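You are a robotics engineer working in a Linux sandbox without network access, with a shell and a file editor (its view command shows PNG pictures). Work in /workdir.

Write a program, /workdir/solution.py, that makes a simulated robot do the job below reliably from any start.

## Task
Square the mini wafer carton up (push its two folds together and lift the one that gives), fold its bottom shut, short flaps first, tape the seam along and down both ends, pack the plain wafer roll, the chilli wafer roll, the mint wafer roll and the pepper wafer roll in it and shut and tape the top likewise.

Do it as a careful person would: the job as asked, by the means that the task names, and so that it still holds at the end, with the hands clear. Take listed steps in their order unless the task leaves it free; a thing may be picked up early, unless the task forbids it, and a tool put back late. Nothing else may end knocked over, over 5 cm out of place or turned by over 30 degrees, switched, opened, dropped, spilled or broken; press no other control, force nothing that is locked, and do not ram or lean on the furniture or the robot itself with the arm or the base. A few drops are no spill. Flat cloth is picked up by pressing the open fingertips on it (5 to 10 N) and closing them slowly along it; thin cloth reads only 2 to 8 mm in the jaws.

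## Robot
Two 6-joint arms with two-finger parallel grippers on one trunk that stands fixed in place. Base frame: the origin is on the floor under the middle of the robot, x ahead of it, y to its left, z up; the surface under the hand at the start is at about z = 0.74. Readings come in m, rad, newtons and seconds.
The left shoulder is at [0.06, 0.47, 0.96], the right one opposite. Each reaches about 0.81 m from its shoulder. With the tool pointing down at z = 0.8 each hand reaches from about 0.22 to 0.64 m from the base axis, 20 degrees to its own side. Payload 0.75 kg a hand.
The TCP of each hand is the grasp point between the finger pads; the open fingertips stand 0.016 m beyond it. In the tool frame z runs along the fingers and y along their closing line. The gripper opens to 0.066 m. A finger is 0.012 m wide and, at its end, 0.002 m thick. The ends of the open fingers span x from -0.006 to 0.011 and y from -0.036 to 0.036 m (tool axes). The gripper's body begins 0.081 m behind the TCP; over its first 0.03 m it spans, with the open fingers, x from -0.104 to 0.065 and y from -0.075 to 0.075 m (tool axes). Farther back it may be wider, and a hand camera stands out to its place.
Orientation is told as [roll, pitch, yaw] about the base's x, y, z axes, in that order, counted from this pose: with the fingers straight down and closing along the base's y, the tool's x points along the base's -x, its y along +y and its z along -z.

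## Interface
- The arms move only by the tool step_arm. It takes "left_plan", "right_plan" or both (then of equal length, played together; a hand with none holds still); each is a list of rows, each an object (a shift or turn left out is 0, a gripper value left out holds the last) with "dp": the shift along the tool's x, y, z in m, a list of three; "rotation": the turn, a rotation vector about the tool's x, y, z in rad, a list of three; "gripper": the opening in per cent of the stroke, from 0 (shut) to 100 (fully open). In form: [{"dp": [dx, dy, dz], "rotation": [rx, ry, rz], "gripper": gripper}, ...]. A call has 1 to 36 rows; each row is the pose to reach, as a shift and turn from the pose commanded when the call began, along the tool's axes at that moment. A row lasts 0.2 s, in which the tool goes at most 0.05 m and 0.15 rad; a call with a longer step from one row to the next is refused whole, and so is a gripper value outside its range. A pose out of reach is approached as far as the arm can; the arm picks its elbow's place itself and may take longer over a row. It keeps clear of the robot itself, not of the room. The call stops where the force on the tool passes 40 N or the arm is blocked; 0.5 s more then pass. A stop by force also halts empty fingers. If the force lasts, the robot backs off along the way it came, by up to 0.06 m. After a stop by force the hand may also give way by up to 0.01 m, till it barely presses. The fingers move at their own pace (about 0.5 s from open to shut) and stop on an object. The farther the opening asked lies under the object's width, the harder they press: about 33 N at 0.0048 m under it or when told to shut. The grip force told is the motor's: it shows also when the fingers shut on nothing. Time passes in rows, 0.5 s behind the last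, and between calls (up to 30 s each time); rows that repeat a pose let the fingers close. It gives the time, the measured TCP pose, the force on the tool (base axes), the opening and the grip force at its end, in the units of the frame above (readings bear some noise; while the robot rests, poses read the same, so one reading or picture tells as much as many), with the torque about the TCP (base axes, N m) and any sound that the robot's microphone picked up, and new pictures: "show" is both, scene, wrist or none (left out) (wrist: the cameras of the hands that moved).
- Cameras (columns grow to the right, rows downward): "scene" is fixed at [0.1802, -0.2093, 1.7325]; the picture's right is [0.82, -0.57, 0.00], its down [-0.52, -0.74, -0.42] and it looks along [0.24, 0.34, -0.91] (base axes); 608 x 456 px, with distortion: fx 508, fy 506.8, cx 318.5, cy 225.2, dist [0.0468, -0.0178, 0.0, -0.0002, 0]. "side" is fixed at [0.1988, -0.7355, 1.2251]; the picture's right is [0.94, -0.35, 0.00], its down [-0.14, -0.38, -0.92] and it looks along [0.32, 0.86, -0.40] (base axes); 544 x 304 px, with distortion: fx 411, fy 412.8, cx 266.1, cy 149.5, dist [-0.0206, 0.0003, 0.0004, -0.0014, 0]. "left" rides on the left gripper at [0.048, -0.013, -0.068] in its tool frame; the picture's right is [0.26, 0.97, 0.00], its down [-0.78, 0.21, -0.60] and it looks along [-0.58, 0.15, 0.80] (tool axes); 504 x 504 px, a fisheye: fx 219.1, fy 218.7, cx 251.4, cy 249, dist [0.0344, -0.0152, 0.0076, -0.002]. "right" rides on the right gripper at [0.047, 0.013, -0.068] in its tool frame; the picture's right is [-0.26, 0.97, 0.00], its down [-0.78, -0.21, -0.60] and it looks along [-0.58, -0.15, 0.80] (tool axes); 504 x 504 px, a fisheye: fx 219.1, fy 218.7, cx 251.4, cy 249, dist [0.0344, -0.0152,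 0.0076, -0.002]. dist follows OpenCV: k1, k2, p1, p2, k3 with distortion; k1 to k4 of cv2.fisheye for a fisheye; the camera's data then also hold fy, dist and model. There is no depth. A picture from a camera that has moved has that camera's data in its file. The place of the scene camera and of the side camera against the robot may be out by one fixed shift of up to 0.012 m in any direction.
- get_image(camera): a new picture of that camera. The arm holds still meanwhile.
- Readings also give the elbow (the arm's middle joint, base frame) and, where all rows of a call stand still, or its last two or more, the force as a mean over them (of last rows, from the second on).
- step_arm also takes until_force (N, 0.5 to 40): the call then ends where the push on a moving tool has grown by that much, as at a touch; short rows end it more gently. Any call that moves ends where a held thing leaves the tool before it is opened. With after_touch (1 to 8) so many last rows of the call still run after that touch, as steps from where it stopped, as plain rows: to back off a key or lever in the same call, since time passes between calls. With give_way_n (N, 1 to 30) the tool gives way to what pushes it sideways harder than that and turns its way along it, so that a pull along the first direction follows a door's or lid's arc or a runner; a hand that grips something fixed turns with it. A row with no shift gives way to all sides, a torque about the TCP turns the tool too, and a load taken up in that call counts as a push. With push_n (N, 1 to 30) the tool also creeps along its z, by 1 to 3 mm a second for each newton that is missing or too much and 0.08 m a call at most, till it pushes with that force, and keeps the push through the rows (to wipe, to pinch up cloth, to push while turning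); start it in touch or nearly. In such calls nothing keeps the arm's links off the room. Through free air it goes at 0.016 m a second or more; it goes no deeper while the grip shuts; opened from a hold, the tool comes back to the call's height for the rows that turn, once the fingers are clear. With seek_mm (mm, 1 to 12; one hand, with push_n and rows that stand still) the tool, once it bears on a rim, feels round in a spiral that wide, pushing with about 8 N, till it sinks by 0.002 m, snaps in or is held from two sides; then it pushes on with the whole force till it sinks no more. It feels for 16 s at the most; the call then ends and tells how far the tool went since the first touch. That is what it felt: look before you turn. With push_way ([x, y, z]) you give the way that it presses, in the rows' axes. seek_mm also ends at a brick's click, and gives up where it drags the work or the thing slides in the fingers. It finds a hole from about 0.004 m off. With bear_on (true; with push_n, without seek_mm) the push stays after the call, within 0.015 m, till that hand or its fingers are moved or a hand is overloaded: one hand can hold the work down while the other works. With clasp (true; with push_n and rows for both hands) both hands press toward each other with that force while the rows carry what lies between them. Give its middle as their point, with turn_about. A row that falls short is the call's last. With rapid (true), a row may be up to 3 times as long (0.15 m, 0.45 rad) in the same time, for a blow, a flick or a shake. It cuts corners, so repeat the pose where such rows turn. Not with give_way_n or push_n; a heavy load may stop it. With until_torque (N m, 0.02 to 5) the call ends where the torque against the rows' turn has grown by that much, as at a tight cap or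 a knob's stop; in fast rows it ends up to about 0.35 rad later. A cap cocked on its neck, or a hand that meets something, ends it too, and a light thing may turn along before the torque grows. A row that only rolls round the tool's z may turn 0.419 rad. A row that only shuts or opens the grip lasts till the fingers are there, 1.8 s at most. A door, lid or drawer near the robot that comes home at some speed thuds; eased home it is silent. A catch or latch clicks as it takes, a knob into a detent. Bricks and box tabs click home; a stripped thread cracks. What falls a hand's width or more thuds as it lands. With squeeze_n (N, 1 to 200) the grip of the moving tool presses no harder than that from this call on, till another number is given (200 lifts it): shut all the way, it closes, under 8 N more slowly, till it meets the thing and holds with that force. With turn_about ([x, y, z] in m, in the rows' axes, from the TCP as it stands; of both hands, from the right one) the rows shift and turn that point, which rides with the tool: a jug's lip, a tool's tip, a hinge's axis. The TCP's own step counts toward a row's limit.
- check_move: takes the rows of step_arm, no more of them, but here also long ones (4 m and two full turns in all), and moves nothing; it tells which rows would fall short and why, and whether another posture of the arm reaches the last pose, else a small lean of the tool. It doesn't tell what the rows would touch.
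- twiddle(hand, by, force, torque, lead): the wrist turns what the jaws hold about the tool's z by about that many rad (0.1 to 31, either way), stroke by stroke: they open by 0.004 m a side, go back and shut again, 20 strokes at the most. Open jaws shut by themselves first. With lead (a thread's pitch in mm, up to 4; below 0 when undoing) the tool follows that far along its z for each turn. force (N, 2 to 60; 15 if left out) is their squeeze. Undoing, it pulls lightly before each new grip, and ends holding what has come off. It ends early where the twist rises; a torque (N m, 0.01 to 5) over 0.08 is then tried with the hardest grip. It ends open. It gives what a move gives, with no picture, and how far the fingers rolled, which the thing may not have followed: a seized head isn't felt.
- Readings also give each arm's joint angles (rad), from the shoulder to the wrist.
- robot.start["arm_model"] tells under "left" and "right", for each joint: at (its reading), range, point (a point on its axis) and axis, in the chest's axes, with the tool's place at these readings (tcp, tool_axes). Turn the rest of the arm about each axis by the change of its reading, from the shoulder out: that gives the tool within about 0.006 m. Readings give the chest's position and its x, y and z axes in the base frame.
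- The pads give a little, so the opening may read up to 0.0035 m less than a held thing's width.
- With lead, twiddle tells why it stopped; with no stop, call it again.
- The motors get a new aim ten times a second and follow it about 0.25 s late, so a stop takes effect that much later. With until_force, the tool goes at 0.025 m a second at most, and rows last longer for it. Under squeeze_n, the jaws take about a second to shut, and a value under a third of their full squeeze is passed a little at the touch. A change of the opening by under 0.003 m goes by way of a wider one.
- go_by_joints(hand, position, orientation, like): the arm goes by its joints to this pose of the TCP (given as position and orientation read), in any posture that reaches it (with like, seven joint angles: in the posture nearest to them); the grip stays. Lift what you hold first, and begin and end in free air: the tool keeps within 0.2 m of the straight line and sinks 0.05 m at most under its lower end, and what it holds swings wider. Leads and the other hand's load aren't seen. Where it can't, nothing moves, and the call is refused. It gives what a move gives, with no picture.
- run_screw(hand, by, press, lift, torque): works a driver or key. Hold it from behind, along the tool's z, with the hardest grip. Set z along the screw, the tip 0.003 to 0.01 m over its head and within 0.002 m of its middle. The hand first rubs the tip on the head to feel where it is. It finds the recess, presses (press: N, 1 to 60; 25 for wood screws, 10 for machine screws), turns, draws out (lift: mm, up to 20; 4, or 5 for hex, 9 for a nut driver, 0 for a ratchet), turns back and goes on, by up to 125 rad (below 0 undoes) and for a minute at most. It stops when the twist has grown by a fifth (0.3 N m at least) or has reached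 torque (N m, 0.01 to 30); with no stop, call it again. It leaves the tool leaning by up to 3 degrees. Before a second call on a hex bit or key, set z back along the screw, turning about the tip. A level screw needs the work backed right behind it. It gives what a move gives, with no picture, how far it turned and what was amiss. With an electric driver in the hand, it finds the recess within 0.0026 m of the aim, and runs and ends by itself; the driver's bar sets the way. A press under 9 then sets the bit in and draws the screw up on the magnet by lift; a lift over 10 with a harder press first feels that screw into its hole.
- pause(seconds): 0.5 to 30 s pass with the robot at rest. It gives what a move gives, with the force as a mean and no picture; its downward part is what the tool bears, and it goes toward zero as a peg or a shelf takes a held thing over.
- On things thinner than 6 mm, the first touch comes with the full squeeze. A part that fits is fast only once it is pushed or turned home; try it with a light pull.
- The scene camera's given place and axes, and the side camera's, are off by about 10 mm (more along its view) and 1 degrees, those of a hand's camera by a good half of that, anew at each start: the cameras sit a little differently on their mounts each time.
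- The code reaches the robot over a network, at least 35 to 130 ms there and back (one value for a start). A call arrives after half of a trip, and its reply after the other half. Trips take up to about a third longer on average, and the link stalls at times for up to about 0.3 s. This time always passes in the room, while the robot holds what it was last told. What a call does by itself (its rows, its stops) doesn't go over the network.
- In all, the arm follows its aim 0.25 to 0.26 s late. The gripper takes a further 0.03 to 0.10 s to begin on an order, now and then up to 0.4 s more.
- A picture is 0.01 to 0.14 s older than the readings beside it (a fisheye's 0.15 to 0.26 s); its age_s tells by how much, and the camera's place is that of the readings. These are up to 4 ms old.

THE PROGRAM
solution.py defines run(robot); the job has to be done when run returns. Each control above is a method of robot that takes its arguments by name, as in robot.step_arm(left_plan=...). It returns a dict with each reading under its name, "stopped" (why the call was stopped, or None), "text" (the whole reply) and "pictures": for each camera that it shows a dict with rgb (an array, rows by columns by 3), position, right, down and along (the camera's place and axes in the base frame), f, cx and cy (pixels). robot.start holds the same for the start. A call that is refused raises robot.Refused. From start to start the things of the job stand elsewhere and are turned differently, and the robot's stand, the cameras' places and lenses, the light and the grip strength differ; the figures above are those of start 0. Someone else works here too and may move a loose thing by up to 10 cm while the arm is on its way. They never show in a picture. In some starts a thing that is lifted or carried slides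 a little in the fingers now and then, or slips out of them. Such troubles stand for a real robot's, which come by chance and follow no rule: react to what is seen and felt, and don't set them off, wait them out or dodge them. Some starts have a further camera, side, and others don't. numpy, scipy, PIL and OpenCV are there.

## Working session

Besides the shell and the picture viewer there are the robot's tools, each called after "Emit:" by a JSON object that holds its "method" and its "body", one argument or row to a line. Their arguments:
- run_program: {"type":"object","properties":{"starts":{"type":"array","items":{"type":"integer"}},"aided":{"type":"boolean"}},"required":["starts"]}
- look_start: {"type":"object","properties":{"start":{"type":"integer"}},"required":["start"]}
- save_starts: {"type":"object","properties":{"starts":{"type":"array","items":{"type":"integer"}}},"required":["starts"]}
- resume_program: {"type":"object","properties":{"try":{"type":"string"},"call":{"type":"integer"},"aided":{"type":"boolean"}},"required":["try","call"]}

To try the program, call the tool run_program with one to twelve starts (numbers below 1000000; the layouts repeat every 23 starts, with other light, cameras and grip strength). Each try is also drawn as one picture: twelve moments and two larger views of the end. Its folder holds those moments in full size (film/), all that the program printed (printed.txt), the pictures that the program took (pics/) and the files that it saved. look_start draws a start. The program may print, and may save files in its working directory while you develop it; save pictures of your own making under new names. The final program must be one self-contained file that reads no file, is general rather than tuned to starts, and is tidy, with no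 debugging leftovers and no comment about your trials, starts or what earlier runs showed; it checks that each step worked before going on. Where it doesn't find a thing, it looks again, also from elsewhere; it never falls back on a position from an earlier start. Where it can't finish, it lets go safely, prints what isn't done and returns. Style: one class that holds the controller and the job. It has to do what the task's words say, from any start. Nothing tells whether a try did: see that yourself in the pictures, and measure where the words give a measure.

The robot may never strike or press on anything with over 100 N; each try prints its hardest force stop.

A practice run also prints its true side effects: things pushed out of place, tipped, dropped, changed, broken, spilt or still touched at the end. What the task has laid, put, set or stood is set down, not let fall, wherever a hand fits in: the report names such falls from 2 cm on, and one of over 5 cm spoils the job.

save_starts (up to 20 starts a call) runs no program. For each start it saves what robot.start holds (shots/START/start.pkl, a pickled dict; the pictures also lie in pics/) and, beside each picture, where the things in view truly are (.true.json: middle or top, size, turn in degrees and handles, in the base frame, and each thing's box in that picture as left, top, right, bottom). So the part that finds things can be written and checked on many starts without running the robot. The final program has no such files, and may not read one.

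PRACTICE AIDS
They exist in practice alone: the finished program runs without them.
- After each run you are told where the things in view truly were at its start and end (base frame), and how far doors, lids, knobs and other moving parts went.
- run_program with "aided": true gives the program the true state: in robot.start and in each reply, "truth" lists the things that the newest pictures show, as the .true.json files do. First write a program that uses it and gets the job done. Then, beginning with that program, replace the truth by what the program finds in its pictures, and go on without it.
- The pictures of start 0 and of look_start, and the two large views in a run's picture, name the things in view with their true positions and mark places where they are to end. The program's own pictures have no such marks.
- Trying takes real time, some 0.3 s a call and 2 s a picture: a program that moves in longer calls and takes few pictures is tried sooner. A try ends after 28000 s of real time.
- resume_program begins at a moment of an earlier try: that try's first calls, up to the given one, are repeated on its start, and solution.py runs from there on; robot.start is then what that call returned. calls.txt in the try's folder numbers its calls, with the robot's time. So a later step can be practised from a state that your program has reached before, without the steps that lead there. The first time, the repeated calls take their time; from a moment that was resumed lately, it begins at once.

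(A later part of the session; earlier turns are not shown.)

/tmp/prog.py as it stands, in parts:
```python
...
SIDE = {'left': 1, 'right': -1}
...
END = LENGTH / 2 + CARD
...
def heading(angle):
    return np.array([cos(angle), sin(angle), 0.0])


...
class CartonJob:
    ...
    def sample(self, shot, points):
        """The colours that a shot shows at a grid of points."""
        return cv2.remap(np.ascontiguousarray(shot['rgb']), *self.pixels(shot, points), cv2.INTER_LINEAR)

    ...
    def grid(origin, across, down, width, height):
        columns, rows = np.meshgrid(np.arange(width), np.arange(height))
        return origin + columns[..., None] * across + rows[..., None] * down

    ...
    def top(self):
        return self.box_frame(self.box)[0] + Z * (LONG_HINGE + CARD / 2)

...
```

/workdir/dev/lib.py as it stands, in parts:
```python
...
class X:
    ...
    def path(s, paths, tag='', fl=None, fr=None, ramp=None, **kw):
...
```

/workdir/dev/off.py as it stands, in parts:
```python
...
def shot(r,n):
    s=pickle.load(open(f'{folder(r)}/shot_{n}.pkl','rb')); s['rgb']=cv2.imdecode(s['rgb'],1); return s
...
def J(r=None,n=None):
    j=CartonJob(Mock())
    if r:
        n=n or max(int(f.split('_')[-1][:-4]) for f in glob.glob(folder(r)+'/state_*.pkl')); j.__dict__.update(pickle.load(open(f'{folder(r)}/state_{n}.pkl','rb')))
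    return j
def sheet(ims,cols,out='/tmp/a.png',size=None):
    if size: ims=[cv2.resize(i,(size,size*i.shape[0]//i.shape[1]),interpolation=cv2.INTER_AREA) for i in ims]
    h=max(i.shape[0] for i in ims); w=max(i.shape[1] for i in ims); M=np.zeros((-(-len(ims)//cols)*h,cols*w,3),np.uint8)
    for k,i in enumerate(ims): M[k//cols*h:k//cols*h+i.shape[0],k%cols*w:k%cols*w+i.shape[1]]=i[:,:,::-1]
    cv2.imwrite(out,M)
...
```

```bash
cd /workdir && cat src/6_tape.py src/7_pack.py src/8_job.py
```

```text
    # ------------------------------------------------------------------ taping

    def lift_row(self, gun, angle, up=0.0, gap=None):
        """The hand over the gun's handle, `angle` along the arc on which the gun's nose stays on the table."""
        origin, axes = self.gun_frame(gun)
        grasp = origin + axes[:, 0] * GUN_GRASP - Z * 0.003
        yaw = min(gun['yaw'], math.degrees(math.atan2(*(grasp - SHOULDER)[1::-1]) - self.offset['right'][0]
                                           + self.offset['right'][5]) - 8)
        return grasp + (heading(yaw) * (1 - cos(angle)) + Z * sin(angle)) * 0.2 + Z * up, frame(-Z, heading(yaw)), gap

    def find_gun(self):
        near = self.gun_frame(self.gun)[0] + X * 0.05
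        self.gun = self.search('right', 'tape gun', lambda shots: self.fit_gun(shots, near, 0.3), near)

    def see_held_gun(self):
        """Measure how the gun sits in the right hand's fingers."""
        if not 0.016 < self.gap('right') < 0.03:
            raise RuntimeError('the gun is not in the hand')
        shot = self.snap('right')
        position, axes = forward('right', shot['q'] + self.offset['right'])

        def parts(gun):
            return [(position + part @ axes.T, colour) for part, colour in self.gun_parts(gun)[1:]]

        self.held, fitting = self.fit([shot], parts, self.held, {
            'x': 0.01, 'z': 0.01, 'pitch': 8, 'y': 0.002, 'yaw': 1, 'roll': 1})
        origin, held = self.gun_frame(self.held)
        self.load['right'] = np.vstack([part[::3] for part, _ in self.gun_parts(self.held)] + [origin + held @ ROLLER])
        self.note('held', fitting, *(origin + held @ ROLLER), self.held['pitch'], self.held['yaw'], self.held['roll'])
        if fitting < 0.4:
            raise RuntimeError('the gun is not to be made out in the hand')

    def take_gun(self):
        """Grasp the handle and lift it, so that the gun swings in the fingers until its tail meets the hand."""
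        for _ in range(3):
            self.find_gun()
            self.travel({'right': self.lift_row(self.gun, 0, 0.12, STROKE)})
            seen, fitting = self.fit([self.snap('right')], self.gun_parts, self.gun, {'x': 0.02, 'y': 0.02, 'yaw': 5})
            moved = distance(self.gun_frame(seen), self.gun_frame(self.gun))[0]
            self.note('gun', moved, fitting)
            if fitting > 0.5 and moved < 0.01:
                break
        else:
            raise RuntimeError('the gun does not stay in its place')
        self.move({'right': self.lift_row(self.gun, 0)}, speed=0.02, hold=2)
        self.grip('right', 0, squeeze_n=200)
        self.move({'right': [self.lift_row(self.gun, angle) for angle in range(10, 51, 10)]}, speed=0.015,
                  push={'right': Z * GUN_WEIGHT})
        self.move({'right': self.lift_row(self.gun, 50, 0.08)}, hold=2)
        self.held = dict(x=-GUN_GRASP * cos(51), y=0, z=-GUN_GRASP * sin(51), yaw=0, pitch=-51, roll=180)
        self.see_held_gun()

    def return_gun(self):
        """Lay the gun back where it was found."""
        self.gun = dict(self.gun_place)
        self.travel({'right': self.lift_row(self.gun, 50, 0.07)})
        self.move({'right': [self.lift_row(self.gun, angle) for angle in range(50, -1, -10)]}, speed=0.012,
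                  push={'right': 0 * Z}, hold=2)
        self.grip('right', 0.05)
        self.held, self.load['right'] = None, np.zeros((0, 3))
        self.shift({'right': Z * 0.14})

    def top(self):
        return self.box_frame(self.box)[0] + Z * (LONG_HINGE + CARD / 2)

    def roller_row(self, along, up, lean, twist=0):
        """The row that has the gun's roller `along` the seam and `up` over the top, with the handle leaning ahead.
        `twist` turns the wrist on, to make up for the give of the wrist and the fingers."""
        ahead = heading(self.box['yaw'])
        nose, roll = -Z * cos(lean) - ahead * sin(lean), Z * sin(lean) - ahead * cos(lean)
        origin, held = self.gun_frame(self.held)
        axes = np.column_stack([nose, roll, np.cross(nose, roll)]) @ held.T
        return (self.top() + ahead * along + Z * up - axes @ (origin + held @ ROLLER),
                axes @ about_z(math.radians(twist)), None)

    def roll_tape(self, keys, push=0, speed=0.008):
        """Take the roller through some (along, up, lean, twist). Gives how many rips of tape were heard."""
        before = self.sounds.count('rip')
        self.move({'right': [self.roller_row(*key) for key in keys]}, speed, 0.05, push={'right': Z * GUN_WEIGHT + push},
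                  rise=3)
        return self.sounds.count('rip') - before

    def hold_seam(self):
        """Press both long flaps shut with the left hand, a fingertip on each."""
        ahead = heading(self.box['yaw'])

        def row(hand, angle, up):
            return tip_at(self.top() + ahead * 0.04 + Z * (0.055 * cos(angle) + up),
                          frame(-ahead * sin(35) - Z * cos(35), -Z), WIDTH - 0.002 - 0.11 * sin(angle))

        self.approach_box(lambda hand: row(hand, 50, 0.06), ['left'])
        self.sweep(row, [(50, 0.06), (50, 0.008)], 4, ['left'])
        self.sweep(row, [(50, 0.008), (60, 0.005), (72, 0.003), (90, 0.002)], 2, ['left'], push={'left': -Z * 12})
        self.press({'left': -Z * 14})

    def hold_edge(self):
        """Hold the carton down at its far edge, out of the gun's way."""
        ahead, far = heading(self.box['yaw']), heading(self.box['yaw'] - 90)
        axes, spot = frame(-heading(80) * sin(50) - Z * cos(50), Z), self.top() + far * 0.058
        self.release({'left': Z * 0.05 + ahead * 0.02})
        self.move({'left': (self.aim['left'][0] + Y * 0.08 + Z * 0.03, self.aim['left'][1], 0)})
        self.move({'left': [tip_at(spot + Z * 0.05 + (far + ahead) * 0.03, axes), tip_at(spot + Z * 0.02, axes)]})
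        self.move({'left': tip_at(spot + Z * 0.004, axes)}, speed=0.004, push={'left': -Z * 14})

    def tape_seam(self):
        """Draw one strip up the right end, along the seam and down the left end, and cut it."""
        ahead, wall, rips = heading(self.box['yaw']), END + ROLLER_RADIUS, []
        self.travel({'right': self.roller_row(-wall - 0.05, 0.06, -5)})
        self.hold_seam()
        self.check('held')
        self.see_held_gun()
        self.roll_tape([(-wall - 0.03, 0.03, -10), (-wall - 0.015, -0.04, -10)], speed=0.015)
        for twist in (0, 6, 10, 13, 16):
            rips = [self.roll_tape([(-wall, -0.04 + twist / 3000, -10, twist)], ahead * 5, 0.004)]
            if rips[0]:
                break
        rips += [self.roll_tape([(-wall, -0.005, -10, twist)], ahead * 5, 0.005)]
        self.check('up')
        rips += [self.roll_tape([(-wall - 0.01, 0.03, -10), (0.008 - END, 0.028, -10)], speed=0.006)]
        self.see_held_gun()
        rips += [self.roll_tape([(0.008 - END, ROLLER_RADIUS, -10)], -Z * 6, 0.004)]
        rips += [self.roll_tape([(-0.015, ROLLER_RADIUS, 0)], -Z * 6)]
        self.check('half')
        self.hold_edge()
        rips += [self.roll_tape([(0.05, ROLLER_RADIUS, 15), (END - 0.003, ROLLER_RADIUS, 25, -2)], -Z * 6)]
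        self.check('top')
        rips += [self.roll_tape([(END + 0.005, 0.027, 25), (wall + 0.008, 0.02, 55), (wall + 0.012, -0.012, 63)])]
        for depth in (0.004, 0.009, 0.014, 0.019):
            rips += [self.roll_tape([(wall - depth, -0.012, 63)], -ahead * 5, 0.004)]
            if rips[-1]:
                break
        rips += [self.roll_tape([(wall - depth - 0.002, -0.036, 63)], -ahead * 5, 0.004)]
        self.check('down')
        before = self.sounds.count('snap')
        self.roll_tape([(wall + 0.01, -0.038, 58), (wall + 0.05, -0.03, 45)])
        for key in ((wall + 0.07, -0.02, 38), (wall + 0.08, -0.005, 33), (wall + 0.09, 0.02, 30), (wall + 0.09, 0.05, 25)):
            self.roll_tape([key])
            if self.sounds.count('snap') > before:
                break
        self.note('rips', twist, depth, rips, sum(rips), 'snap', self.sounds.count('snap') - before, key)
        self.roll_tape([(wall + 0.06, 0.07, 20)], speed=0.02)
        self.release({'left': Y * 0.05 + Z * 0.08})
        self.travel({'left': self.rest_pose('left', STROKE)})
        self.roll_tape([(0.05, 0.1, 10), (-wall, 0.08, 0)], speed=0.03)

    def tape_shows(self):
        """Whether tape is to be seen all along the seam and down both ends."""
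        along, across = heading(self.box['yaw']), heading(self.box['yaw'] - 90)
        spots = [(self.top() + along * run, along, HANDS) for run in np.linspace(-0.108, 0.108, 9)]
        spots += [(self.top() + along * SIDE[hand] * END - Z * down, Z, [hand]) for hand in HANDS for down in (0.018, 0.048)]

        def shows(shot, spot, run):
            points = self.grid(spot - across * 0.056 - run * 0.006, across * 0.002, run * 0.002, 57, 7)
            saturation = self.tints(shot, points)[1]
            return np.median(saturation[:, 22:35]) > np.median([saturation[:, :11], saturation[:, -11:]]) + 0.13

        for lean, bearing in ((60, -15), (50, 10), (66, -35)):
            shots = self.look(HANDS, self.top() - Z * 0.04, 0.32, lean, bearing)
            spots = [(spot, run, hands) for spot, run, hands in spots
                     if not any(shows(shot, spot, run) for shot in shots if shot['hand'] in hands)]
            self.note('bare', [np.round((spot - self.top()) * 1000).tolist() for spot, *_ in spots])
            if not spots:
                return True
        return False

    # ------------------------------------------------------------------ packing

    @staticmethod
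    def roll_row(middle, along, tilt, up=0.0, gap=None):
        """The left hand round a roll. It leans back along the roll, and by `tilt` round it."""
        upright = turn(along, tilt) @ Z
        return middle + along * 0.022 + upright * 0.008 + Z * up, frame(along * sin(20) - upright * cos(20), -along), gap

    def roll_grasp(self, name):
        """The way along a roll and the tilt that leave the hand within reach and clearest of all else."""
        middle, yaw = self.rolls[name]

        def merit(option):
            rows = [self.roll_row(middle, heading(option[0]), option[1], up) for up in (0, 0.1, 0.18)]
            postures = [self.solve('left', row) for row in rows]
            if any(q is None for q in postures) or np.abs(np.diff(postures, axis=0)).max() > 1.5:
                return -np.inf
            leeway = min((postures - JOINT_LOW).min(), (JOINT_HIGH - postures).min(), np.abs(postures)[:, 4].min())
            room = min(self.clearance('left', rows[0])[[1, 2, -1]].min(),
                       self.room(rows[0][0] + HAND_HULL @ rows[0][1].T, but=name))
            return min(room, 0.012) + 0.02 * min(leeway, 0.45) - 0.0001 * abs(option[1]) + 0.001 * sin(option[0])

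        best = max(((yaw + back, tilt) for back in (0, 180) for tilt in (0, -12, 12, -24, 24)), key=merit)
        if merit(best) == -np.inf:
            raise RuntimeError(f'the {name} roll is out of reach')
        return heading(best[0]), best[1]

    def take_roll(self, name):
        for _ in range(4):
            middle, grasp = self.rolls[name][0], self.roll_grasp(name)
            self.travel({'left': self.roll_row(middle, *grasp, 0.1, STROKE)})
            self.rolls[name] = self.search('left', f'{name} roll', lambda shots: self.fit_roll(shots, name, middle, 0.2),
                                           middle, [self.snap('left')])
            middle, yaw = self.rolls[name]
            along, tilt = heading(yaw) * np.sign(heading(yaw) @ grasp[0]), grasp[1]
            self.note('roll', *middle[:2], yaw, *along[:2], tilt)
            if (np.array(distance(self.aim['left'], self.roll_row(middle, along, tilt, 0.1))) < (0.012, 0.15)).all():
                break
        else:
            raise RuntimeError(f'the {name} roll does not stay in its place')
        self.move({'left': [self.roll_row(middle, along, tilt, up) for up in (0.05, 0)]}, 0.01, hold=2, until_force=12)
        self.grip('left', 0, squeeze_n=12)
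        if not 0.04 < self.gap('left') < 0.056:
            self.grip('left', STROKE, squeeze_n=200)
            raise RuntimeError(f'the {name} roll is not in the hand')
        position, axes = self.aim['left']
        self.load['left'] = (slab(middle, along * 0.052, np.cross(along, Z) * ROLL_RADIUS, Z * ROLL_RADIUS) - position) @ axes
        self.shift({'left': Z * 0.18})

    def berth(self):
        """Where along the carton the next roll is to enter and to end, so that it nudges the others the least."""
        wanted = (0.06, -0.06, 0.026, -0.026)[len(self.packed)]
        spots, options = [-1, *sorted(self.packed.values()), 1], []
        for k, (low, high) in enumerate(zip(spots, spots[1:])):
            first, last = max(-0.06, 0.054 * k - 0.092), min(0.06, 0.092 - 0.054 * (len(self.packed) - k))
            for end in np.arange(first, last, 0.002):
                entry = np.clip(end, min(low + 0.056, (low + high) / 2), max(high - 0.056, (low + high) / 2))
                nudge = max(0, low + 0.054 - end) + max(0, end + 0.054 - high)
                options.append((0.7 * nudge + abs(end - wanted) + 9 * max(0, abs(entry) - 0.06), entry, end))
        return min(options)[1:]

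    def lay_roll(self):
        """Set the held roll down across the carton."""
        def row(hand, spot, up, gap=None):
            centre, axes = self.box_frame(self.box)
            across = heading(self.box['yaw'] - 90)
            middle = centre * [1, 1, 0] + axes[:, 0] * spot + across * 0.005 + Z * (TABLE + 2 * CARD + ROLL_RADIUS)
            return self.roll_row(middle, across, 16 * np.sign(spot) * ramp(abs(spot), 0.03, 0.06), up, gap)

        entry, end = self.berth()
        self.note('berth', entry, end)
        self.approach_box(lambda hand: row(hand, entry * 0.6, 0.17), ['left'])
        self.sweep(row, [(entry * 0.6, 0.17), (entry, 0.05)], 8, ['left'])
        self.sweep(row, [(entry, 0.05), ((entry + end) / 2, 0.012), (end, -0.002)], 6, ['left'], hold=2)
        self.grip('left', 0.058, squeeze_n=200)
        self.load['left'] = np.zeros((0, 3))
        self.sweep(row, [(end, 0), (end, 0.05), (end * 0.5, 0.11), (0, 0.17)], 4, ['left'])

    def see_packed(self):
        """Look down into the carton, and note where along it each roll lies."""
        self.grip('left', STROKE)
        shots, (centre, axes) = [self.snap('left')], self.box_frame(self.box)
        self.packed = {}
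        for name in ROLLS:
            found = self.fit_roll(shots, name, centre, 0.14)
            if found and (np.abs((found[0] - centre) @ axes[:, :2]) < (LENGTH / 2, WIDTH / 2)).all():
                self.packed[name] = float((found[0] - centre) @ axes[:, 0])
        self.note('packed', *self.packed.values())

    def pack(self, name):
        if not self.holding('left'):
            self.take_roll(name)
        self.lay_roll()
        self.see_packed()
        self.find_box(hands=['right'])

    # ------------------------------------------------------------------ the job

    def retreat(self):
        """Stop pressing, draw the hands back into free air, and lay the gun down if it is in the hand."""
        for hand in HANDS:
            if self.gap(hand) < 0.01:
                self.load[hand] = np.zeros((0, 3))
            position, axes = self.aim[hand]
            for shift in (Z * 0.02 - axes[:, 2] * 0.02 * (not self.holding(hand)), Z * max(0.01, 0.95 - position[2])):
                with contextlib.suppress(RuntimeError):
                    self.release({hand: shift})
        self.travel({'left': self.rest_pose('left')})
        if self.holding('right'):
            self.return_gun()
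        self.travel({'right': self.rest_pose('right', STROKE)})

    def achieve(self, task, step, done, tries=3):
        """Repeat a step until its result is seen."""
        for _ in range(tries):
            if done():
                break
            try:
                step()
            except RuntimeError as trouble:
                print(f'Trouble with {task}: {trouble}.')
                self.retreat()
                if self.box:
                    self.find_box()
        if not done():
            raise RuntimeError(f'{task} did not work')
        self.mark(task)

    def erect(self):
        """The next step from a flat carton to one that stands square."""
        if self.box['shear'] > 77:
            self.stand_up()
        elif self.box['shear'] > FLAT or self.placed_well():
            self.square_up()
        else:
            self.slide_flat()

    def stands_at(self, x, y, yaw):
        return math.hypot(self.box['x'] - x, self.box['y'] - y) < 0.015 and abs(self.box['yaw'] - yaw) < 4

    def bring_to(self, site):
        self.achieve('turning the carton', lambda: self.turn_box(*site), lambda: self.stands_at(*site))

    def tape(self):
        self.bring_to(TAPING_SITE)
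        self.take_gun()
        self.tape_seam()
        self.return_gun()
        self.find_box(dict.fromkeys(FLAPS, 90), {})
        self.bring_to(TURNING_SITE)
        self.taped = self.tape_shows()

    def close(self, face):
        self.achieve(f'creasing the short {face} flaps', self.crease_short_flaps,
                     lambda: min(self.box['left'], self.box['right']) > 40)
        self.achieve(f'shutting the {face} flaps', self.shut_flaps, lambda: min(self.box['near'], self.box['far']) > 40)
        self.taped = False
        self.achieve(f'taping the {face}', self.tape, lambda: self.taped)

    def work(self):
        self.achieve('finding the things', lambda: self.survey(self.calibrate()), lambda: len(self.rolls) == len(ROLLS))
        self.achieve('squaring the carton up', self.erect, lambda: self.box['roll'] == 90, tries=9)
        self.close('bottom')
        self.achieve('turning the carton over', self.turn_over, lambda: self.box['lower'] == 90)
        for name in ROLLS:
            self.achieve(f'packing the {name} roll', lambda: self.pack(name), lambda: name in self.packed, tries=5)
        self.close('top')
        self.travel({hand: self.rest_pose(hand, STROKE) for hand in HANDS})
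```

```bash
cd /workdir && cat dev/b.py dev/full.py dev/off.py dev/dry.py /tmp/v.py dev/m.py; ls dev runs | head -250
```

```text
#!/usr/bin/env python3
"""b.py exp.py [run_folder_prefix call]: solution.py = src + harness + exp;  b.py: the clean program"""
import sys,glob,base64,zlib,subprocess,os
src=''.join(open(f).read() for f in sorted(glob.glob('/workdir/src/*.py')))
if len(sys.argv)>1:
    blob=''
    if len(sys.argv)>2:
        run=glob.glob(f'/workdir/runs/{sys.argv[2]}*')[0]; blob=base64.b64encode(zlib.compress(open(f'{run}/state_{sys.argv[3]}.pkl','rb').read())).decode(); print(run)
    src+=open('/workdir/dev/harness.py').read()+open(sys.argv[1]).read()+f'\nBLOB={blob!r}\n'
compile(src,'solution.py','exec'); open('/workdir/solution.py','w').write(src); subprocess.run('date')
def run(robot):
    j=start(robot); j.checking=False
    try: j.work(); print('DONE')
    except RuntimeError as e: print('FAILED',e)
"""offline use of the program: J(run, call) gives the job with its saved state and a mock robot"""
import glob,pickle,os,numpy as np,cv2
src=''.join(open(f).read() for f in sorted(glob.glob('/workdir/src/*.py')))+open('/workdir/dev/harness.py').read()
open('/tmp/prog.py','w').write(src); exec(compile(src,'/tmp/prog.py','exec'))
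def folder(r): return glob.glob(f'/workdir/runs/{r}*')[0]
def shot(r,n):
    s=pickle.load(open(f'{folder(r)}/shot_{n}.pkl','rb')); s['rgb']=cv2.imdecode(s['rgb'],1); return s
def shotlist(r): return sorted(int(f.split('_')[-1][:-4]) for f in glob.glob(folder(r)+'/shot_*.pkl'))
class Mock:
    class Refused(Exception): pass
    def __init__(s): s.start=pickle.load(open('/workdir/shots/15/start.pkl','rb')); s.rows=0
    def step_arm(s,**k): s.rows+=len(k.get('left_plan',k.get('right_plan',[]))); return s.start
    go_by_joints=pause=step_arm
    def get_image(s,camera): return s.start
def J(r=None,n=None):
    j=CartonJob(Mock())
    if r:
        n=n or max(int(f.split('_')[-1][:-4]) for f in glob.glob(folder(r)+'/state_*.pkl')); j.__dict__.update(pickle.load(open(f'{folder(r)}/state_{n}.pkl','rb')))
    return j
def sheet(ims,cols,out='/tmp/a.png',size=None):
    if size: ims=[cv2.resize(i,(size,size*i.shape[0]//i.shape[1]),interpolation=cv2.INTER_AREA) for i in ims]
    h=max(i.shape[0] for i in ims); w=max(i.shape[1] for i in ims); M=np.zeros((-(-len(ims)//cols)*h,cols*w,3),np.uint8)
    for k,i in enumerate(ims): M[k//cols*h:k//cols*h+i.shape[0],k%cols*w:k%cols*w+i.shape[1]]=i[:,:,::-1]
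    cv2.imwrite(out,M)
def dry(r,n):
    j=J(r,n); j.check=j.note=lambda *a:0; j.mark=lambda *a:print('ok',a,j.robot.rows)
    def fb(*c,hands=HANDS): j.box={**j.box,**(c[0] if c else {})}; j.look([h for h in hands if not len(j.load[h])],j.box_frame(j.box)[0],0.34,35,0)
    j.find_box=fb; j.snap=lambda h:0; j.approach_box=lambda f,hands=HANDS: j.travel({h:f(h) for h in hands}); j.pose=lambda h: j.aim[h]
    j.fit=lambda shots,parts,guess,*a:(guess,1.0); j.gap=lambda h:0.022 if h=='right' else 0.048; j.truth=lambda *a:{}; j.see_packed=lambda: j.packed.update({len(j.packed):[0.06,-0.06,0.026,-0.026][len(j.packed)]}); j.snap=lambda h:{'q':j.joints[h],'hand':h}
    j.search=lambda hand,name,finder,near,shots=(): (shots or j.look([hand],near,0.25,10), j.gun if 'gun' in name else j.rolls[name.split()[0]])[1]
    return j
def overlay(j,s,parts,scale=1.5,crop=None):
    im=cv2.resize(s['rgb'],None,fx=scale,fy=scale,interpolation=cv2.INTER_CUBIC); allp=[]
    for P,c in parts:
        E=[(a,b) for a in range(8) for b in range(a) if bin(a^b).count('1')==1] if len(P)==8 else [(i,(i+1)%len(P)) for i in range(len(P))]
        for a,b in E:
            u,v=j.pixels(s,P[a]+np.linspace(0,1,8)[:,None]*(P[b]-P[a])); q=(np.c_[u,v]+0.5)*scale-0.5; allp.append(q)
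            cv2.polylines(im,[np.round(q*16).astype(np.int32)],False,(0,255,0),1,cv2.LINE_AA,4)
    q=np.vstack(allp); lo=np.clip(q.min(0)-25,0,None).astype(int); hi=(q.max(0)+25).astype(int)
    return im[lo[1]:hi[1],lo[0]:hi[0]]
def classes(j,s,centre,radius,colours=('card',),n=400):
    place=j.camera(s)[0]; ax=frame(centre-place,np.cross(centre-place,Z)); f=n/2*np.linalg.norm(centre-place)/radius; st=ax[:,:2].T/f
    g=j.grid(place+ax[:,2]-st.sum(0)*n/2,*st,n,n); sh,k=j.shares(s,g,colours)
    c=np.zeros((n,n,3)); c[...,:len(colours)]=sh*255; c[k==0]=(0,0,160)
    return c.astype(np.uint8)

"""dry.py exp run call: run the experiment on the mock robot, then build it"""
import sys,os; sys.path.insert(0,'/workdir/dev')
import off
code=open(sys.argv[1]).read().replace('except RuntimeError','except KeyError')
g=dict(vars(off)); g['start']=lambda robot: off.dry(sys.argv[2],int(sys.argv[3])); exec(code,g); g['run'](None)
os.system('python /workdir/dev/b.py '+' '.join(sys.argv[1:]))
import sys; sys.path.insert(0,'/workdir/dev')
from off import *
r=sys.argv[1]; j=J(r,int(sys.argv[2])); ns=[int(a) for a in sys.argv[3:]] or shotlist(r)[-4:]
print(shotlist(r)[-12:], j.white, {k:round(float(v),3) for k,v in j.box.items()})
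ims=[]
for n in ns:
    s=shot(r,n); ims+= [overlay(j,s,j.box_parts(j.box),1.5), classes(j,s,j.box_frame(j.box)[0],0.23)]
sheet(ims,4)
#!/usr/bin/env python3
"""m.py out cols scale file[:x0,y0,x1,y1] ..."""
import sys,cv2,numpy as np,os
out,cols,sc=sys.argv[1],int(sys.argv[2]),float(sys.argv[3]); ims=[]
for a in sys.argv[4:]:
    f,_,c=a.partition(':'); im=cv2.imread(f)
    if c: x0,y0,x1,y1=map(int,c.split(',')); im=im[y0:y1,x0:x1]
    im=cv2.resize(im,None,fx=sc,fy=sc,interpolation=cv2.INTER_CUBIC if sc>1 else cv2.INTER_AREA)
    cv2.putText(im,os.path.basename(f)[:-4],(4,16),0,0.5,(0,255,255),1); ims.append(im)
h=max(i.shape[0] for i in ims);w=max(i.shape[1] for i in ims); rows=(len(ims)+cols-1)//cols
M=np.zeros((rows*h,cols*w,3),np.uint8)
for k,i in enumerate(ims): M[(k//cols)*h:(k//cols)*h+i.shape[0],(k%cols)*w:(k%cols)*w+i.shape[1]]=i
cv2.imwrite(out,M)
dev:
an1.py
an2.py
b.py
ba.py
cam.py
dry.py
e061.py
e062.py
e1.py
e2.py
e_pass.py
fit.py
full.py
geo.py
harness.py
lib.py
m.py
mk.py
mk.sh
off.py
ov.py
sfm.py
x.py

runs:
003_start7
004_start15
005_start15
006_start15
007_start15
008_start15
009_start15
010_start15
010_start8
011_start12
011_start9
012_start15
013_start15
014_start15
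015_start15
016_start15
017_start15
018_start15
019_start15
020_start15
021_start15
022_start15
023_start15
024_start15
025_start15
026_start15
027_start15
028_start15
029_start15
030_start15
031_start15
032_start15
033_start15
034_start15
035_start15
036_start15
037_start15
038_start15
039_start15
040_start15
041_start15
042_start15
043_start15
044_start15
045_start15
046_start15
047_start15
048_start15
049_start15
050_start15
051_start15
052_start15
053_start15
054_start15
055_start15
056_start15
057_start15
058_start15
059_start15
060_start15
061_start15
062_start15
063_start15
063_start2
063_start8
064_start0
064_start1
064_start3
064_start4
064_start5
064_start6
065_start1
065_start15
065_start3
066_start1
067_start1
068_start1
069_start1
070_start1
071_start1
072_start1
073_start1
074_start1
075_start1
076_start0
076_start5
076_start9
077_start9
078_start9
079_start1
080_start9
081_start0
082_start0
083_start9
084_start5
085_start0
085_start3
085_start5
085_start9
```

```bash
cd /workdir && cat dev/harness.py; for s in 0 9 5; do echo == $s; cat runs/085_start$s/notes.txt | cut -c1-170 | head -90; done
```

```text
# ---- development harness (not part of the final program)
import pickle, base64, sys, zlib, time, traceback
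np.set_printoptions(precision=4, suppress=True, linewidth=170)
fmt = lambda v, k=0: ','.join(f'{a:.{k}f}' for a in np.ravel(v))
class Dev(CartonJob):
    n = 0; verbose = False; T = {}
    def state(self): return {k: v for k, v in self.__dict__.items() if k not in ('robot', 'reply', 'verbose', 'checking')}
    def mark(self, name=''):
        self.lastreply = {k: v for k, v in self.reply.items() if k not in ('pictures', 'truth')}
        pickle.dump(self.state(), open(f'state_{self.n}.pkl', 'wb'))
        if name: self.log(f'== {name} #{self.n} t={self.reply["time"]:.0f}')
    def call(self, control, **a):
        CartonJob.call(self, control, **a); self.n += 1
        self.moved = [h for h in HANDS if h + '_plan' in a]
    def play(self, tracks, **o):
        s0 = len(self.sounds); f = sys._getframe(1)
        while f.f_code.co_name in ('move', 'shift', 'sweep', 'grip', 'play', 'press', 'release', 'roll_tape'): f = f.f_back
        who = f.f_code.co_name
        try: CartonJob.play(self, tracks, **o)
        finally:
            L = self.reply; t = f'#{self.n} {who}'
            for h in tracks:
                p, R = self.pose(h); t += f" |{h[0]} {fmt((p+R[:,2]*TIP)*1000)} e={fmt((p-self.aim[h][0])*1000)} F={fmt(L.get(h+'_mean force', L[h+'_wrist_force']))} g={self.gap(h)*1000:.0f}/{L[h+'_finger_force']:.0f}"
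            t += ' ' + self.sounds[s0:][:120] + (' STOP ' + L['stopped'][:70] if L['stopped'] else '')
            open('moves.txt', 'a').write(t + '\n'); self.mark()
            if L['stopped'] or (self.verbose and who != 'travel'): print(t)
    def seen(self, r):
        L = r.get('truth', []); L = L['things'] if isinstance(L, dict) else L
        return {t['name'].replace('mini wafer carton', 'C'): t for t in L}
    def snap(self, hand):
        robot = self.robot; me = self
        class Tap:
            def get_image(s, camera):
                r = robot.get_image(camera=camera); me.T = {**me.T, **me.seen(r)}; me.fresh = me.seen(r); return r
        self.robot = Tap()
        try: shot = CartonJob.snap(self, hand)
        finally: self.robot = robot
        self.n += 1; shot['n'] = self.n; shot['T'] = self.fresh
        pickle.dump({**shot, 'rgb': cv2.imencode('.png', shot['rgb'])[1]}, open(f'shot_{self.n}.pkl', 'wb')); self.mark()
        return shot
    def describe(self, T):
        a = lambda n: f"{T[n]['now']:.0f}" if n in T else '?'
        o = 'wall ' + next((a(k) for k in ('C left wall', 'C right wall', 'C back wall') if k in T), '?')
        for e in ('bottom', 'top'): o += f" {e[:3]} " + '/'.join(a(f'C {w} {e} flap') for w in ('front', 'back', 'left', 'right'))
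        for p, q in (('C', 'C back wall'), ('C left wall', 'C right wall')):
            if p in T and q in T: o += f" c={fmt((np.array(T[p]['centre'])+T[q]['centre'])*500)}"; break
        if 'C' in T: o += f" yaw {T['C']['yaw']:.0f} tilt {T['C']['tilt']}"
        return o
    def truth(self, tag='', cams=('scene', 'side')):
        T = {}
        for c in cams:
            if c in self.cams: T.update(self.seen(self.robot.get_image(camera=c))); self.n += 1
        self.mark(); print(f'#{self.n} {tag}', self.describe(T), self.roller(T)); return T
    def roller(self, T):
        if not getattr(self, 'held', None) or 'red tape gun' not in T: return ''
        t = T['red tape gun']; p, R = self.pose('right'); o, G = self.gun_frame(self.held); u = heading(self.box['yaw']); B = np.array([u, np.cross(Z, u), Z])
        H = np.array(t['handles'][0]); d = np.array(t['centre']) - H; c = R @ G[:, 2]; d0 = unit(d); n = unit(np.cross(c, d0)); a = d0 * cos(10.3) - n * sin(10.3); b = d0 * sin(10.3) + n * cos(10.3)
        return f"roller {fmt(B @ (H + 0.23 * a - 0.03 * b - self.top()) * 1000)} est {fmt(B @ (p + R @ (o + G @ ROLLER) - self.top()) * 1000)} g={self.gap('right')*1000:.1f}/{self.reply['right_finger_force']:.0f}" 
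    checking = True
    def check(self, tag):
        if self.checking: self.truth(tag)
    def log(self, t):
        open('notes.txt', 'a').write(t + '\n')
        if self.checking: print(t)
    def note(self, *a): self.log(f'#{self.n} ' + ' '.join(f'{v:.3f}' if isinstance(v, (float, np.floating)) else str(v) for v in a))
    def fit(self, *a, **k):
        r = CartonJob.fit(self, *a, **k); self.fits = getattr(self, 'fits', [])[-30:] + [r[1]]; return r
    def find_box(self, *c, **k):
        self.T = {}; self.fits = []
        try: CartonJob.find_box(self, *c, **k)
        finally:
            b = self.box; self.mark(); self.log(f"#{self.n} box {fmt([b['x']*1000,b['y']*1000])} yaw {b['yaw']:.0f} roll {b['roll']} sh {b['shear']:.0f} fl {fmt([b[f] for f in FLAPS])} fit {fmt(self.fits[:4],2)} || {self.describe(self.T)}")
def start(robot):
    if not BLOB:
        j = Dev(robot); j.cams = list(robot.start['pictures']); return j
    j = Dev.__new__(Dev); j.robot = robot; j.__dict__.update(pickle.loads(zlib.decompress(base64.b64decode(BLOB))))
    j.reply = {**getattr(j, 'lastreply', {}), **robot.start}
    return j
== 0
#38 box 445,-7 yaw 76 roll 0 sh 2 fl 0,0,0,0 fit 1.00 || wall 2 bot 0/?/0/-0 top 0/0/0/-0 c=450,-6,746
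== finding the things #38 t=100
#41 approach 0.001 0.987
#48 box 355,-40 yaw 86 roll 0 sh 2 fl 0,0,0,0 fit 0.99 || wall 2 bot 0/0/0/0 top ?/0/0/-0 c=361,-41,746
#51 approach 0.001 0.856
#69 box 359,25 yaw 85 roll 0 sh 88 fl 0,0,0,0 fit 0.87,0.86,0.16 || wall 87 bot ?/0/0/0 top ?/0/0/-0 c=365,24,816 yaw -95 tilt 0
#72 approach 0.001 0.693
#82 box 368,-49 yaw 90 roll 90 sh 87 fl 0,0,0,0 fit 0.75,0.29 || wall 87 bot 0/0/0/0 top ?/?/0/-0 c=374,-49,854 yaw -90 tilt 90
== squaring the carton up #82 t=183
#85 approach 0.001 0.792
#91 box 370,-49 yaw 90 roll 90 sh 88 fl 0,0,56,56 fit 0.84,0.71,0.67,0.56 || wall 88 bot 0/0/58/58 top ?/?/0/-0 c=376,-50,854 yaw -90 tilt 90
== creasing the short bottom flaps #91 t=199
#94 approach 0.001 0.800
#105 box 413,-59 yaw 77 roll 90 sh 89 fl 91,34,90,90 fit 0.72 || wall 89 bot 15/34/83/87 top -11/?/0/-0 c=420,-60,853 yaw -103 tilt 90
#113 box 418,-57 yaw 74 roll 90 sh 88 fl 41,51,87,87 fit 0.78 || wall 89 bot 15/51/86/88 top ?/?/0/-0 c=425,-57,854 yaw -106 tilt 90
== shutting the bottom flaps #113 t=258
#116 approach 0.001 0.568
#122 box 385,-90 yaw 144 roll 90 sh 89 fl 16,50,87,87 fit 0.88 || wall 89 bot 15/51/86/88 top -1/1/?/? c=391,-90,854 yaw -36 tilt 90
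== turning the carton #122 t=277
#126 gun 0.001 0.942
#131 held 0.430 0.168 0.028 0.075 -28.626 -0.603 179.628
#134 approach 0.001 0.861
#138 held 0.835 0.183 0.034 0.043 -15.034 1.886 180.084
#147 held 0.677 0.188 0.036 0.038 -12.194 3.444 179.326
#166 box 302,-25 yaw 167 roll 90 sh 91 fl 15,50,87,87 fit 0.55,0.18,0.52,0.76 || wall 91 bot 15/51/88/86 top ?/-0/?/-0 c=309,-24,854 yaw -13 tilt 90
#169 approach 0.001 0.752
#175 box 385,-89 yaw 143 roll 90 sh 92 fl 16,50,87,87 fit 0.90 || wall 91 bot 15/50/88/86 top ?/-0/0/? c=392,-89,854 yaw -37 tilt 90
== turning the carton #175 t=395
#179 gun 0.000 0.915
#184 held 0.334 0.168 0.024 0.073 -26.705 -1.212 178.505
#197 box 386,-89 yaw 143 roll 90 sh 91 fl 16,50,87,87 fit 0.84 || wall 91 bot 15/50/88/86 top ?/-0/?/-0 c=392,-89,854 yaw -37 tilt 90
== turning the carton #197 t=442
#201 gun 0.001 0.920
#206 held 0.447 0.169 0.028 0.077 -28.616 -0.606 181.218
#209 approach 0.001 0.828
#213 held 0.718 0.181 0.032 0.057 -19.238 0.785 180.519
#222 held 0.683 0.185 0.033 0.057 -18.465 1.885 179.385
#240 rips 16 0.019 [0, 0, 0, 0, 0, 0, 0, 0, 0, 0, 0, 0] 0 snap 0 (0.2286, 0.05, 25)
#260 box 301,-11 yaw 167 roll 90 sh 92 fl 16,52,87,87 fit 0.34,0.18,0.53,0.55 || wall 92 bot 15/51/88/86 top ?/2/0/-0 c=308,-12,854 yaw -13 tilt 90
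== 9
#38 box 361,-36 yaw 91 roll 0 sh 2 fl 0,0,0,0 fit 0.97 || wall 2 bot ?/0/0/-0 top 0/0/0/-0 c=365,-40,746
== finding the things #38 t=98
#41 approach 0.003 0.995
#48 box 353,-49 yaw 86 roll 0 sh 2 fl 0,0,0,0 fit 1.00 || wall 2 bot 0/0/0/0 top ?/0/0/-0 c=358,-53,746
#51 approach 0.001 0.981
#69 box 358,15 yaw 85 roll 0 sh 87 fl 0,0,0,0 fit 0.95,0.94,0.15 || wall 87 bot ?/0/0/0 top 0/0/0/-0 c=364,12,816 yaw -96 tilt 0
#72 approach 0.001 0.706
#82 box 368,-48 yaw 91 roll 90 sh 86 fl 0,0,0,0 fit 0.76,0.26 || wall 86 bot 0/0/0/0 top ?/0/0/-0 c=372,-53,854 yaw -90 tilt 90
== squaring the carton up #82 t=177
#85 approach 0.001 0.829
#91 box 369,-49 yaw 90 roll 90 sh 88 fl 0,0,56,56 fit 0.77,0.65,0.64,0.54 || wall 88 bot -0/-0/58/58 top ?/-0/0/-0 c=372,-54,854 yaw -90 tilt 90
== creasing the short bottom flaps #91 t=192
#94 approach 0.002 0.714
#105 box 409,-60 yaw 78 roll 90 sh 89 fl 95,32,90,90 fit 0.78 || wall 89 bot 14/32/83/86 top -10/?/0/-0 c=415,-64,853 yaw -103 tilt 90
#113 box 414,-56 yaw 73 roll 90 sh 88 fl 15,52,87,87 fit 0.83 || wall 89 bot 14/51/86/88 top ?/1/0/-0 c=420,-60,854 yaw -107 tilt 90
#116 approach 0.002 0.834
#127 box 418,-50 yaw 74 roll 90 sh 88 fl 91,55,90,90 fit 0.95 || wall 88 bot 90/53/90/90 top -2/2/?/-0 c=423,-54,854 yaw -107 tilt 90
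#135 box 417,-48 yaw 73 roll 90 sh 88 fl 55,54,87,87 fit 0.76 || wall 88 bot 53/53/88/88 top ?/1/0/-0 c=422,-52,854 yaw -108 tilt 90
== shutting the bottom flaps #135 t=308
#138 approach 0.003 0.841
#144 box 383,-91 yaw 145 roll 90 sh 88 fl 52,53,87,87 fit 0.76 || wall 88 bot 53/52/88/88 top -0/?/?/-0 c=388,-94,854 yaw -36 tilt 90
== turning the carton #144 t=326
#148 gun 0.001 0.976
#153 held 0.815 0.136 0.031 0.143 -49.649 0.192 179.287
#156 approach 0.003 0.964
#160 held 0.862 0.137 0.031 0.144 -49.391 0.527 179.060
#168 held 0.807 0.138 0.029 0.145 -49.550 -0.224 179.591
#181 rips 13 0.004 [1, 1, 1, 0, 3, 4, 0, 1, 0] 11 snap 1 (0.21860000000000002, -0.005, 33)
#192 box 382,-91 yaw 144 roll 90 sh 88 fl 78,80,90,90 fit 0.76,0.73 || wall 88 bot 90/90/90/90 top 1/0/?/-0 c=386,-95,854 yaw -36 tilt 90
#195 approach 0.002 0.728
#201 box 379,-38 yaw 92 roll 90 sh 89 fl 82,86,90,90 fit 0.73 || wall 88 bot 90/90/90/90 top ?/0/0/-0 c=382,-42,854 yaw -88 tilt 90
== turning the carton #201 t=459
#204 bare [[-5.0, 123.0, -48.0]]
#207 bare [[-5.0, 123.0, -48.0]]
#210 bare [[-5.0, 123.0, -48.0]]
#213 approach 0.001 0.818
#219 box 381,-95 yaw 145 roll 90 sh 88 fl 79,81,90,90 fit 0.72 || wall 88 bot 90/90/90/90 top 1/0/?/-0 c=384,-99,854 yaw -36 tilt 90
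== turning the carton #219 t=484
#223 gun 0.002 0.957
#228 held 0.811 0.136 0.031 0.145 -49.741 0.305 179.158
#231 approach 0.005 0.729
#235 held 0.855 0.137 0.031 0.145 -49.479 0.179 179.257
#241 held 0.813 0.137 0.030 0.146 -49.726 0.219 179.337
#255 rips 6 0.009 [1, 1, 0, 1, 3, 3, 0, 0, 1, 0] 10 snap 1 (0.21860000000000002, -0.005, 33)
#266 box 382,-97 yaw 145 roll 90 sh 88 fl 78,81,90,90 fit 0.79,0.76 || wall 88 bot 90/90/90/90 top 2/-0/?/-0 c=386,-102,854 yaw -36 tilt 90
#269 approach 0.002 0.752
#275 box 379,-38 yaw 93 roll 90 sh 89 fl 83,87,90,90 fit 0.78 || wall 88 bot 90/90/90/90 top ?/-0/0/-0 c=384,-42,854 yaw -88 tilt 90
== turning the carton #275 t=616
#278 bare [[-6.0, 123.0, -48.0]]
#281 bare [[-6.0, 123.0, -48.0]]
#284 bare [[-6.0, 123.0, -48.0]]
#287 approach 0.001 0.836
#293 box 381,-94 yaw 145 roll 90 sh 88 fl 80,81,90,90 fit 0.77 || wall 88 bot 90/90/90/90 top 1/-0/?/-0 c=385,-98,854 yaw -36 tilt 90
== turning the carton #293 t=641
#297 gun 0.001 0.956
#302 held 0.419 0.170 0.026 0.089 -32.180 -1.895 177.415
#305 approach 0.004 0.705
#309 held 0.804 0.181 0.031 0.076 -24.360 -0.293 178.817
#318 held 0.782 0.184 0.031 0.079 -25.301 0.370 179.021
#332 rips 16 0.009 [0, 2, 0, 1, 3, 5, 0, 0, 1, 0] 12 snap 1 (0.21860000000000002, -0.005, 33)
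#343 box 383,-96 yaw 145 roll 90 sh 88 fl 78,81,90,90 fit 0.76,0.77 || wall 88 bot 90/90/90/90 top 1/-0/?/-0 c=386,-100,854 yaw -36 tilt 90
#346 approach 0.002 0.742
#352 box 380,-38 yaw 93 roll 90 sh 89 fl 82,87,90,90 fit 0.73 || wall 88 bot 90/90/90/90 top ?/-0/0/-0 c=384,-42,854 yaw -88 tilt 90
== turning the carton #352 t=777
#355 bare [[-5.0, 123.0, -48.0]]
#358 bare [[-5.0, 123.0, -48.0]]
#361 bare [[-5.0, 123.0, -48.0]]
== 5
#38 box 295,-18 yaw 102 roll 0 sh 2 fl 0,0,0,0 fit 0.99 || wall 2 bot 0/0/0/? top 0/0/0/? c=294,-15,746 yaw -79 tilt 0
== finding the things #38 t=98
#41 approach 0.002 0.957
#48 box 350,-59 yaw 85 roll 0 sh 2 fl 0,0,0,0 fit 0.99 || wall 2 bot 0/0/0/? top 0/0/0/? c=350,-56,746 yaw -94 tilt 0
#51 approach 0.001 0.800
#69 box 355,11 yaw 85 roll 0 sh 86 fl 0,0,0,0 fit 0.86,0.87,0.15 || wall 86 bot 0/0/0/0 top 0/0/0/-0 c=354,13,816 yaw -95 tilt 0
#72 approach 0.002 0.818
#82 box 369,-46 yaw 90 roll 90 sh 86 fl 0,0,0,0 fit 0.70,0.20,0.40,0.22 || wall 87 bot 0/0/0/0 top ?/?/0/-0 c=366,-44,854 yaw -90 tilt 90
== squaring the carton up #82 t=178
#85 approach 0.001 0.829
#91 box 371,-46 yaw 89 roll 90 sh 87 fl 0,0,56,56 fit 0.78,0.65,0.59,0.52 || wall 88 bot 0/0/56/57 top ?/?/0/-0 c=368,-43,854 yaw -91 tilt 90
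== creasing the short bottom flaps #91 t=197
#94 approach 0.000 0.667
#105 box 384,-47 yaw 83 roll 90 sh 91 fl 88,33,90,90 fit 0.90 || wall 92 bot 90/33/90/90 top 0/1/?/-0 c=381,-44,854 yaw -97 tilt 90
#113 box 383,-46 yaw 83 roll 90 sh 89 fl 54,51,87,87 fit 0.73 || wall 90 bot 52/52/87/87 top ?/1/0/-0 c=381,-42,854 yaw -97 tilt 90
== shutting the bottom flaps #113 t=253
#116 approach 0.001 0.843
#122 box 384,-93 yaw 144 roll 90 sh 90 fl 52,53,87,87 fit 0.77 || wall 90 bot 52/52/87/87 top 0/1/?/-0 c=382,-90,854 yaw -36 tilt 90
== turning the carton #122 t=272
#126 gun 0.001 0.894
#131 held 0.787 0.127 0.031 0.154 -51.916 0.708 179.230
#134 approach 0.001 0.781
#138 held 0.828 0.128 0.032 0.153 -51.612 0.776 178.976
#145 held 0.771 0.129 0.031 0.154 -51.772 0.339 179.528
#159 rips 10 0.014 [1, 1, 0, 1, 3, 3, 0, 0, 0, 1, 1] 11 snap 1 (0.2086, -0.02, 38)
#170 box 384,-92 yaw 143 roll 90 sh 90 fl 81,83,90,90 fit 0.71,0.64 || wall 90 bot 90/90/90/90 top 1/1/0/-0 c=382,-90,854 yaw -36 tilt 90
#173 approach 0.003 0.689
#179 box 381,-36 yaw 91 roll 90 sh 89 fl 83,87,90,90 fit 0.73 || wall 90 bot 90/90/90/90 top ?/1/0/-0 c=380,-33,854 yaw -89 tilt 90
== turning the carton #179 t=403
#182 bare [[2.0, -124.0, -48.0]]
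#185 bare [[2.0, -124.0, -48.0]]
#188 bare [[2.0, -124.0, -48.0]]
#191 approach 0.001 0.807
#197 box 382,-95 yaw 144 roll 90 sh 90 fl 82,84,90,90 fit 0.69,0.69,0.73 || wall 90 bot 90/90/90/90 top 1/1/?/-0 c=381,-92,854 yaw -36 tilt 90
== turning the carton #197 t=428
#201 gun 0.001 0.859
#206 held 0.793 0.130 0.031 0.154 -51.389 0.564 179.274
#209 approach 0.013 0.471
#211 box 380,-93 yaw 144 roll 90 sh 90 fl 83,81,90,90 fit 0.60,0.61,0.61,0.60 || wall 90 bot 90/90/90/90 top ?/1/0/? c=381,-92,854 yaw -36 tilt 90
#213 approach 0.011 0.471
#215 box 381,-94 yaw 144 roll 90 sh 90 fl 83,81,90,90 fit 0.58,0.59,0.58,0.59 || wall 90 bot 90/90/90/90 top ?/1/0/? c=381,-92,854 yaw -36 tilt 90
#217 approach 0.012 0.490
#219 box 380,-94 yaw 144 roll 90 sh 90 fl 83,81,90,90 fit 0.58,0.61,0.59,0.59 || wall 90 bot 90/90/90/90 top ?/1/0/? c=381,-92,854 yaw -36 tilt 90
#232 box 383,-95 yaw 144 roll 90 sh 90 fl 80,82,90,90 fit 0.69,0.64,0.69,0.69 || wall 90 bot 90/90/90/90 top 1/1/0/-0 c=381,-92,854 yaw -36 tilt 90
== turning the carton #232 t=502
#236 gun 0.001 0.877
#249 box 383,-95 yaw 144 roll 90 sh 90 fl 81,82,90,90 fit 0.71 || wall 90 bot 90/90/90/90 top 1/1/0/-0 c=381,-92,854 yaw -36 tilt 90
```

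```bash
cd /workdir && cat > /tmp/t.py <<'E'
import sys; sys.path.insert(0,'/workdir/dev')
from off import *
ims=[]
for r,n,ns in (('085_start5',188,(181,182,184,185,187,188)),('085_start9',210,(203,204,206,207,209,210))):
    j=J(r,n)
    along, across = heading(j.box['yaw']), heading(j.box['yaw'] - 90)
    for k in ns:
        s=shot(r,k); h=s['hand']
        o=j.top()+along*SIDE[h]*END
        g=j.grid(o-across*0.085+Z*0.02,across*0.0006,-Z*0.0006,283,240)
        im=j.sample(s,g).copy(); im=np.clip(im*1.4,0,255).astype(np.uint8)
        for d in (0,0.018,0.048,0.06): y=int((0.02+d)/0.0006); im[y,:12]=(0,255,0); im[y,-12:]=(0,255,0)
        cv2.putText(im,f'{r[-6:]} {k} {h}',(14,14),0,0.45,(255,255,0),1)
        ims.append(im)
sheet(ims,6)
E
python /tmp/t.py
```

```text
(no output)
```

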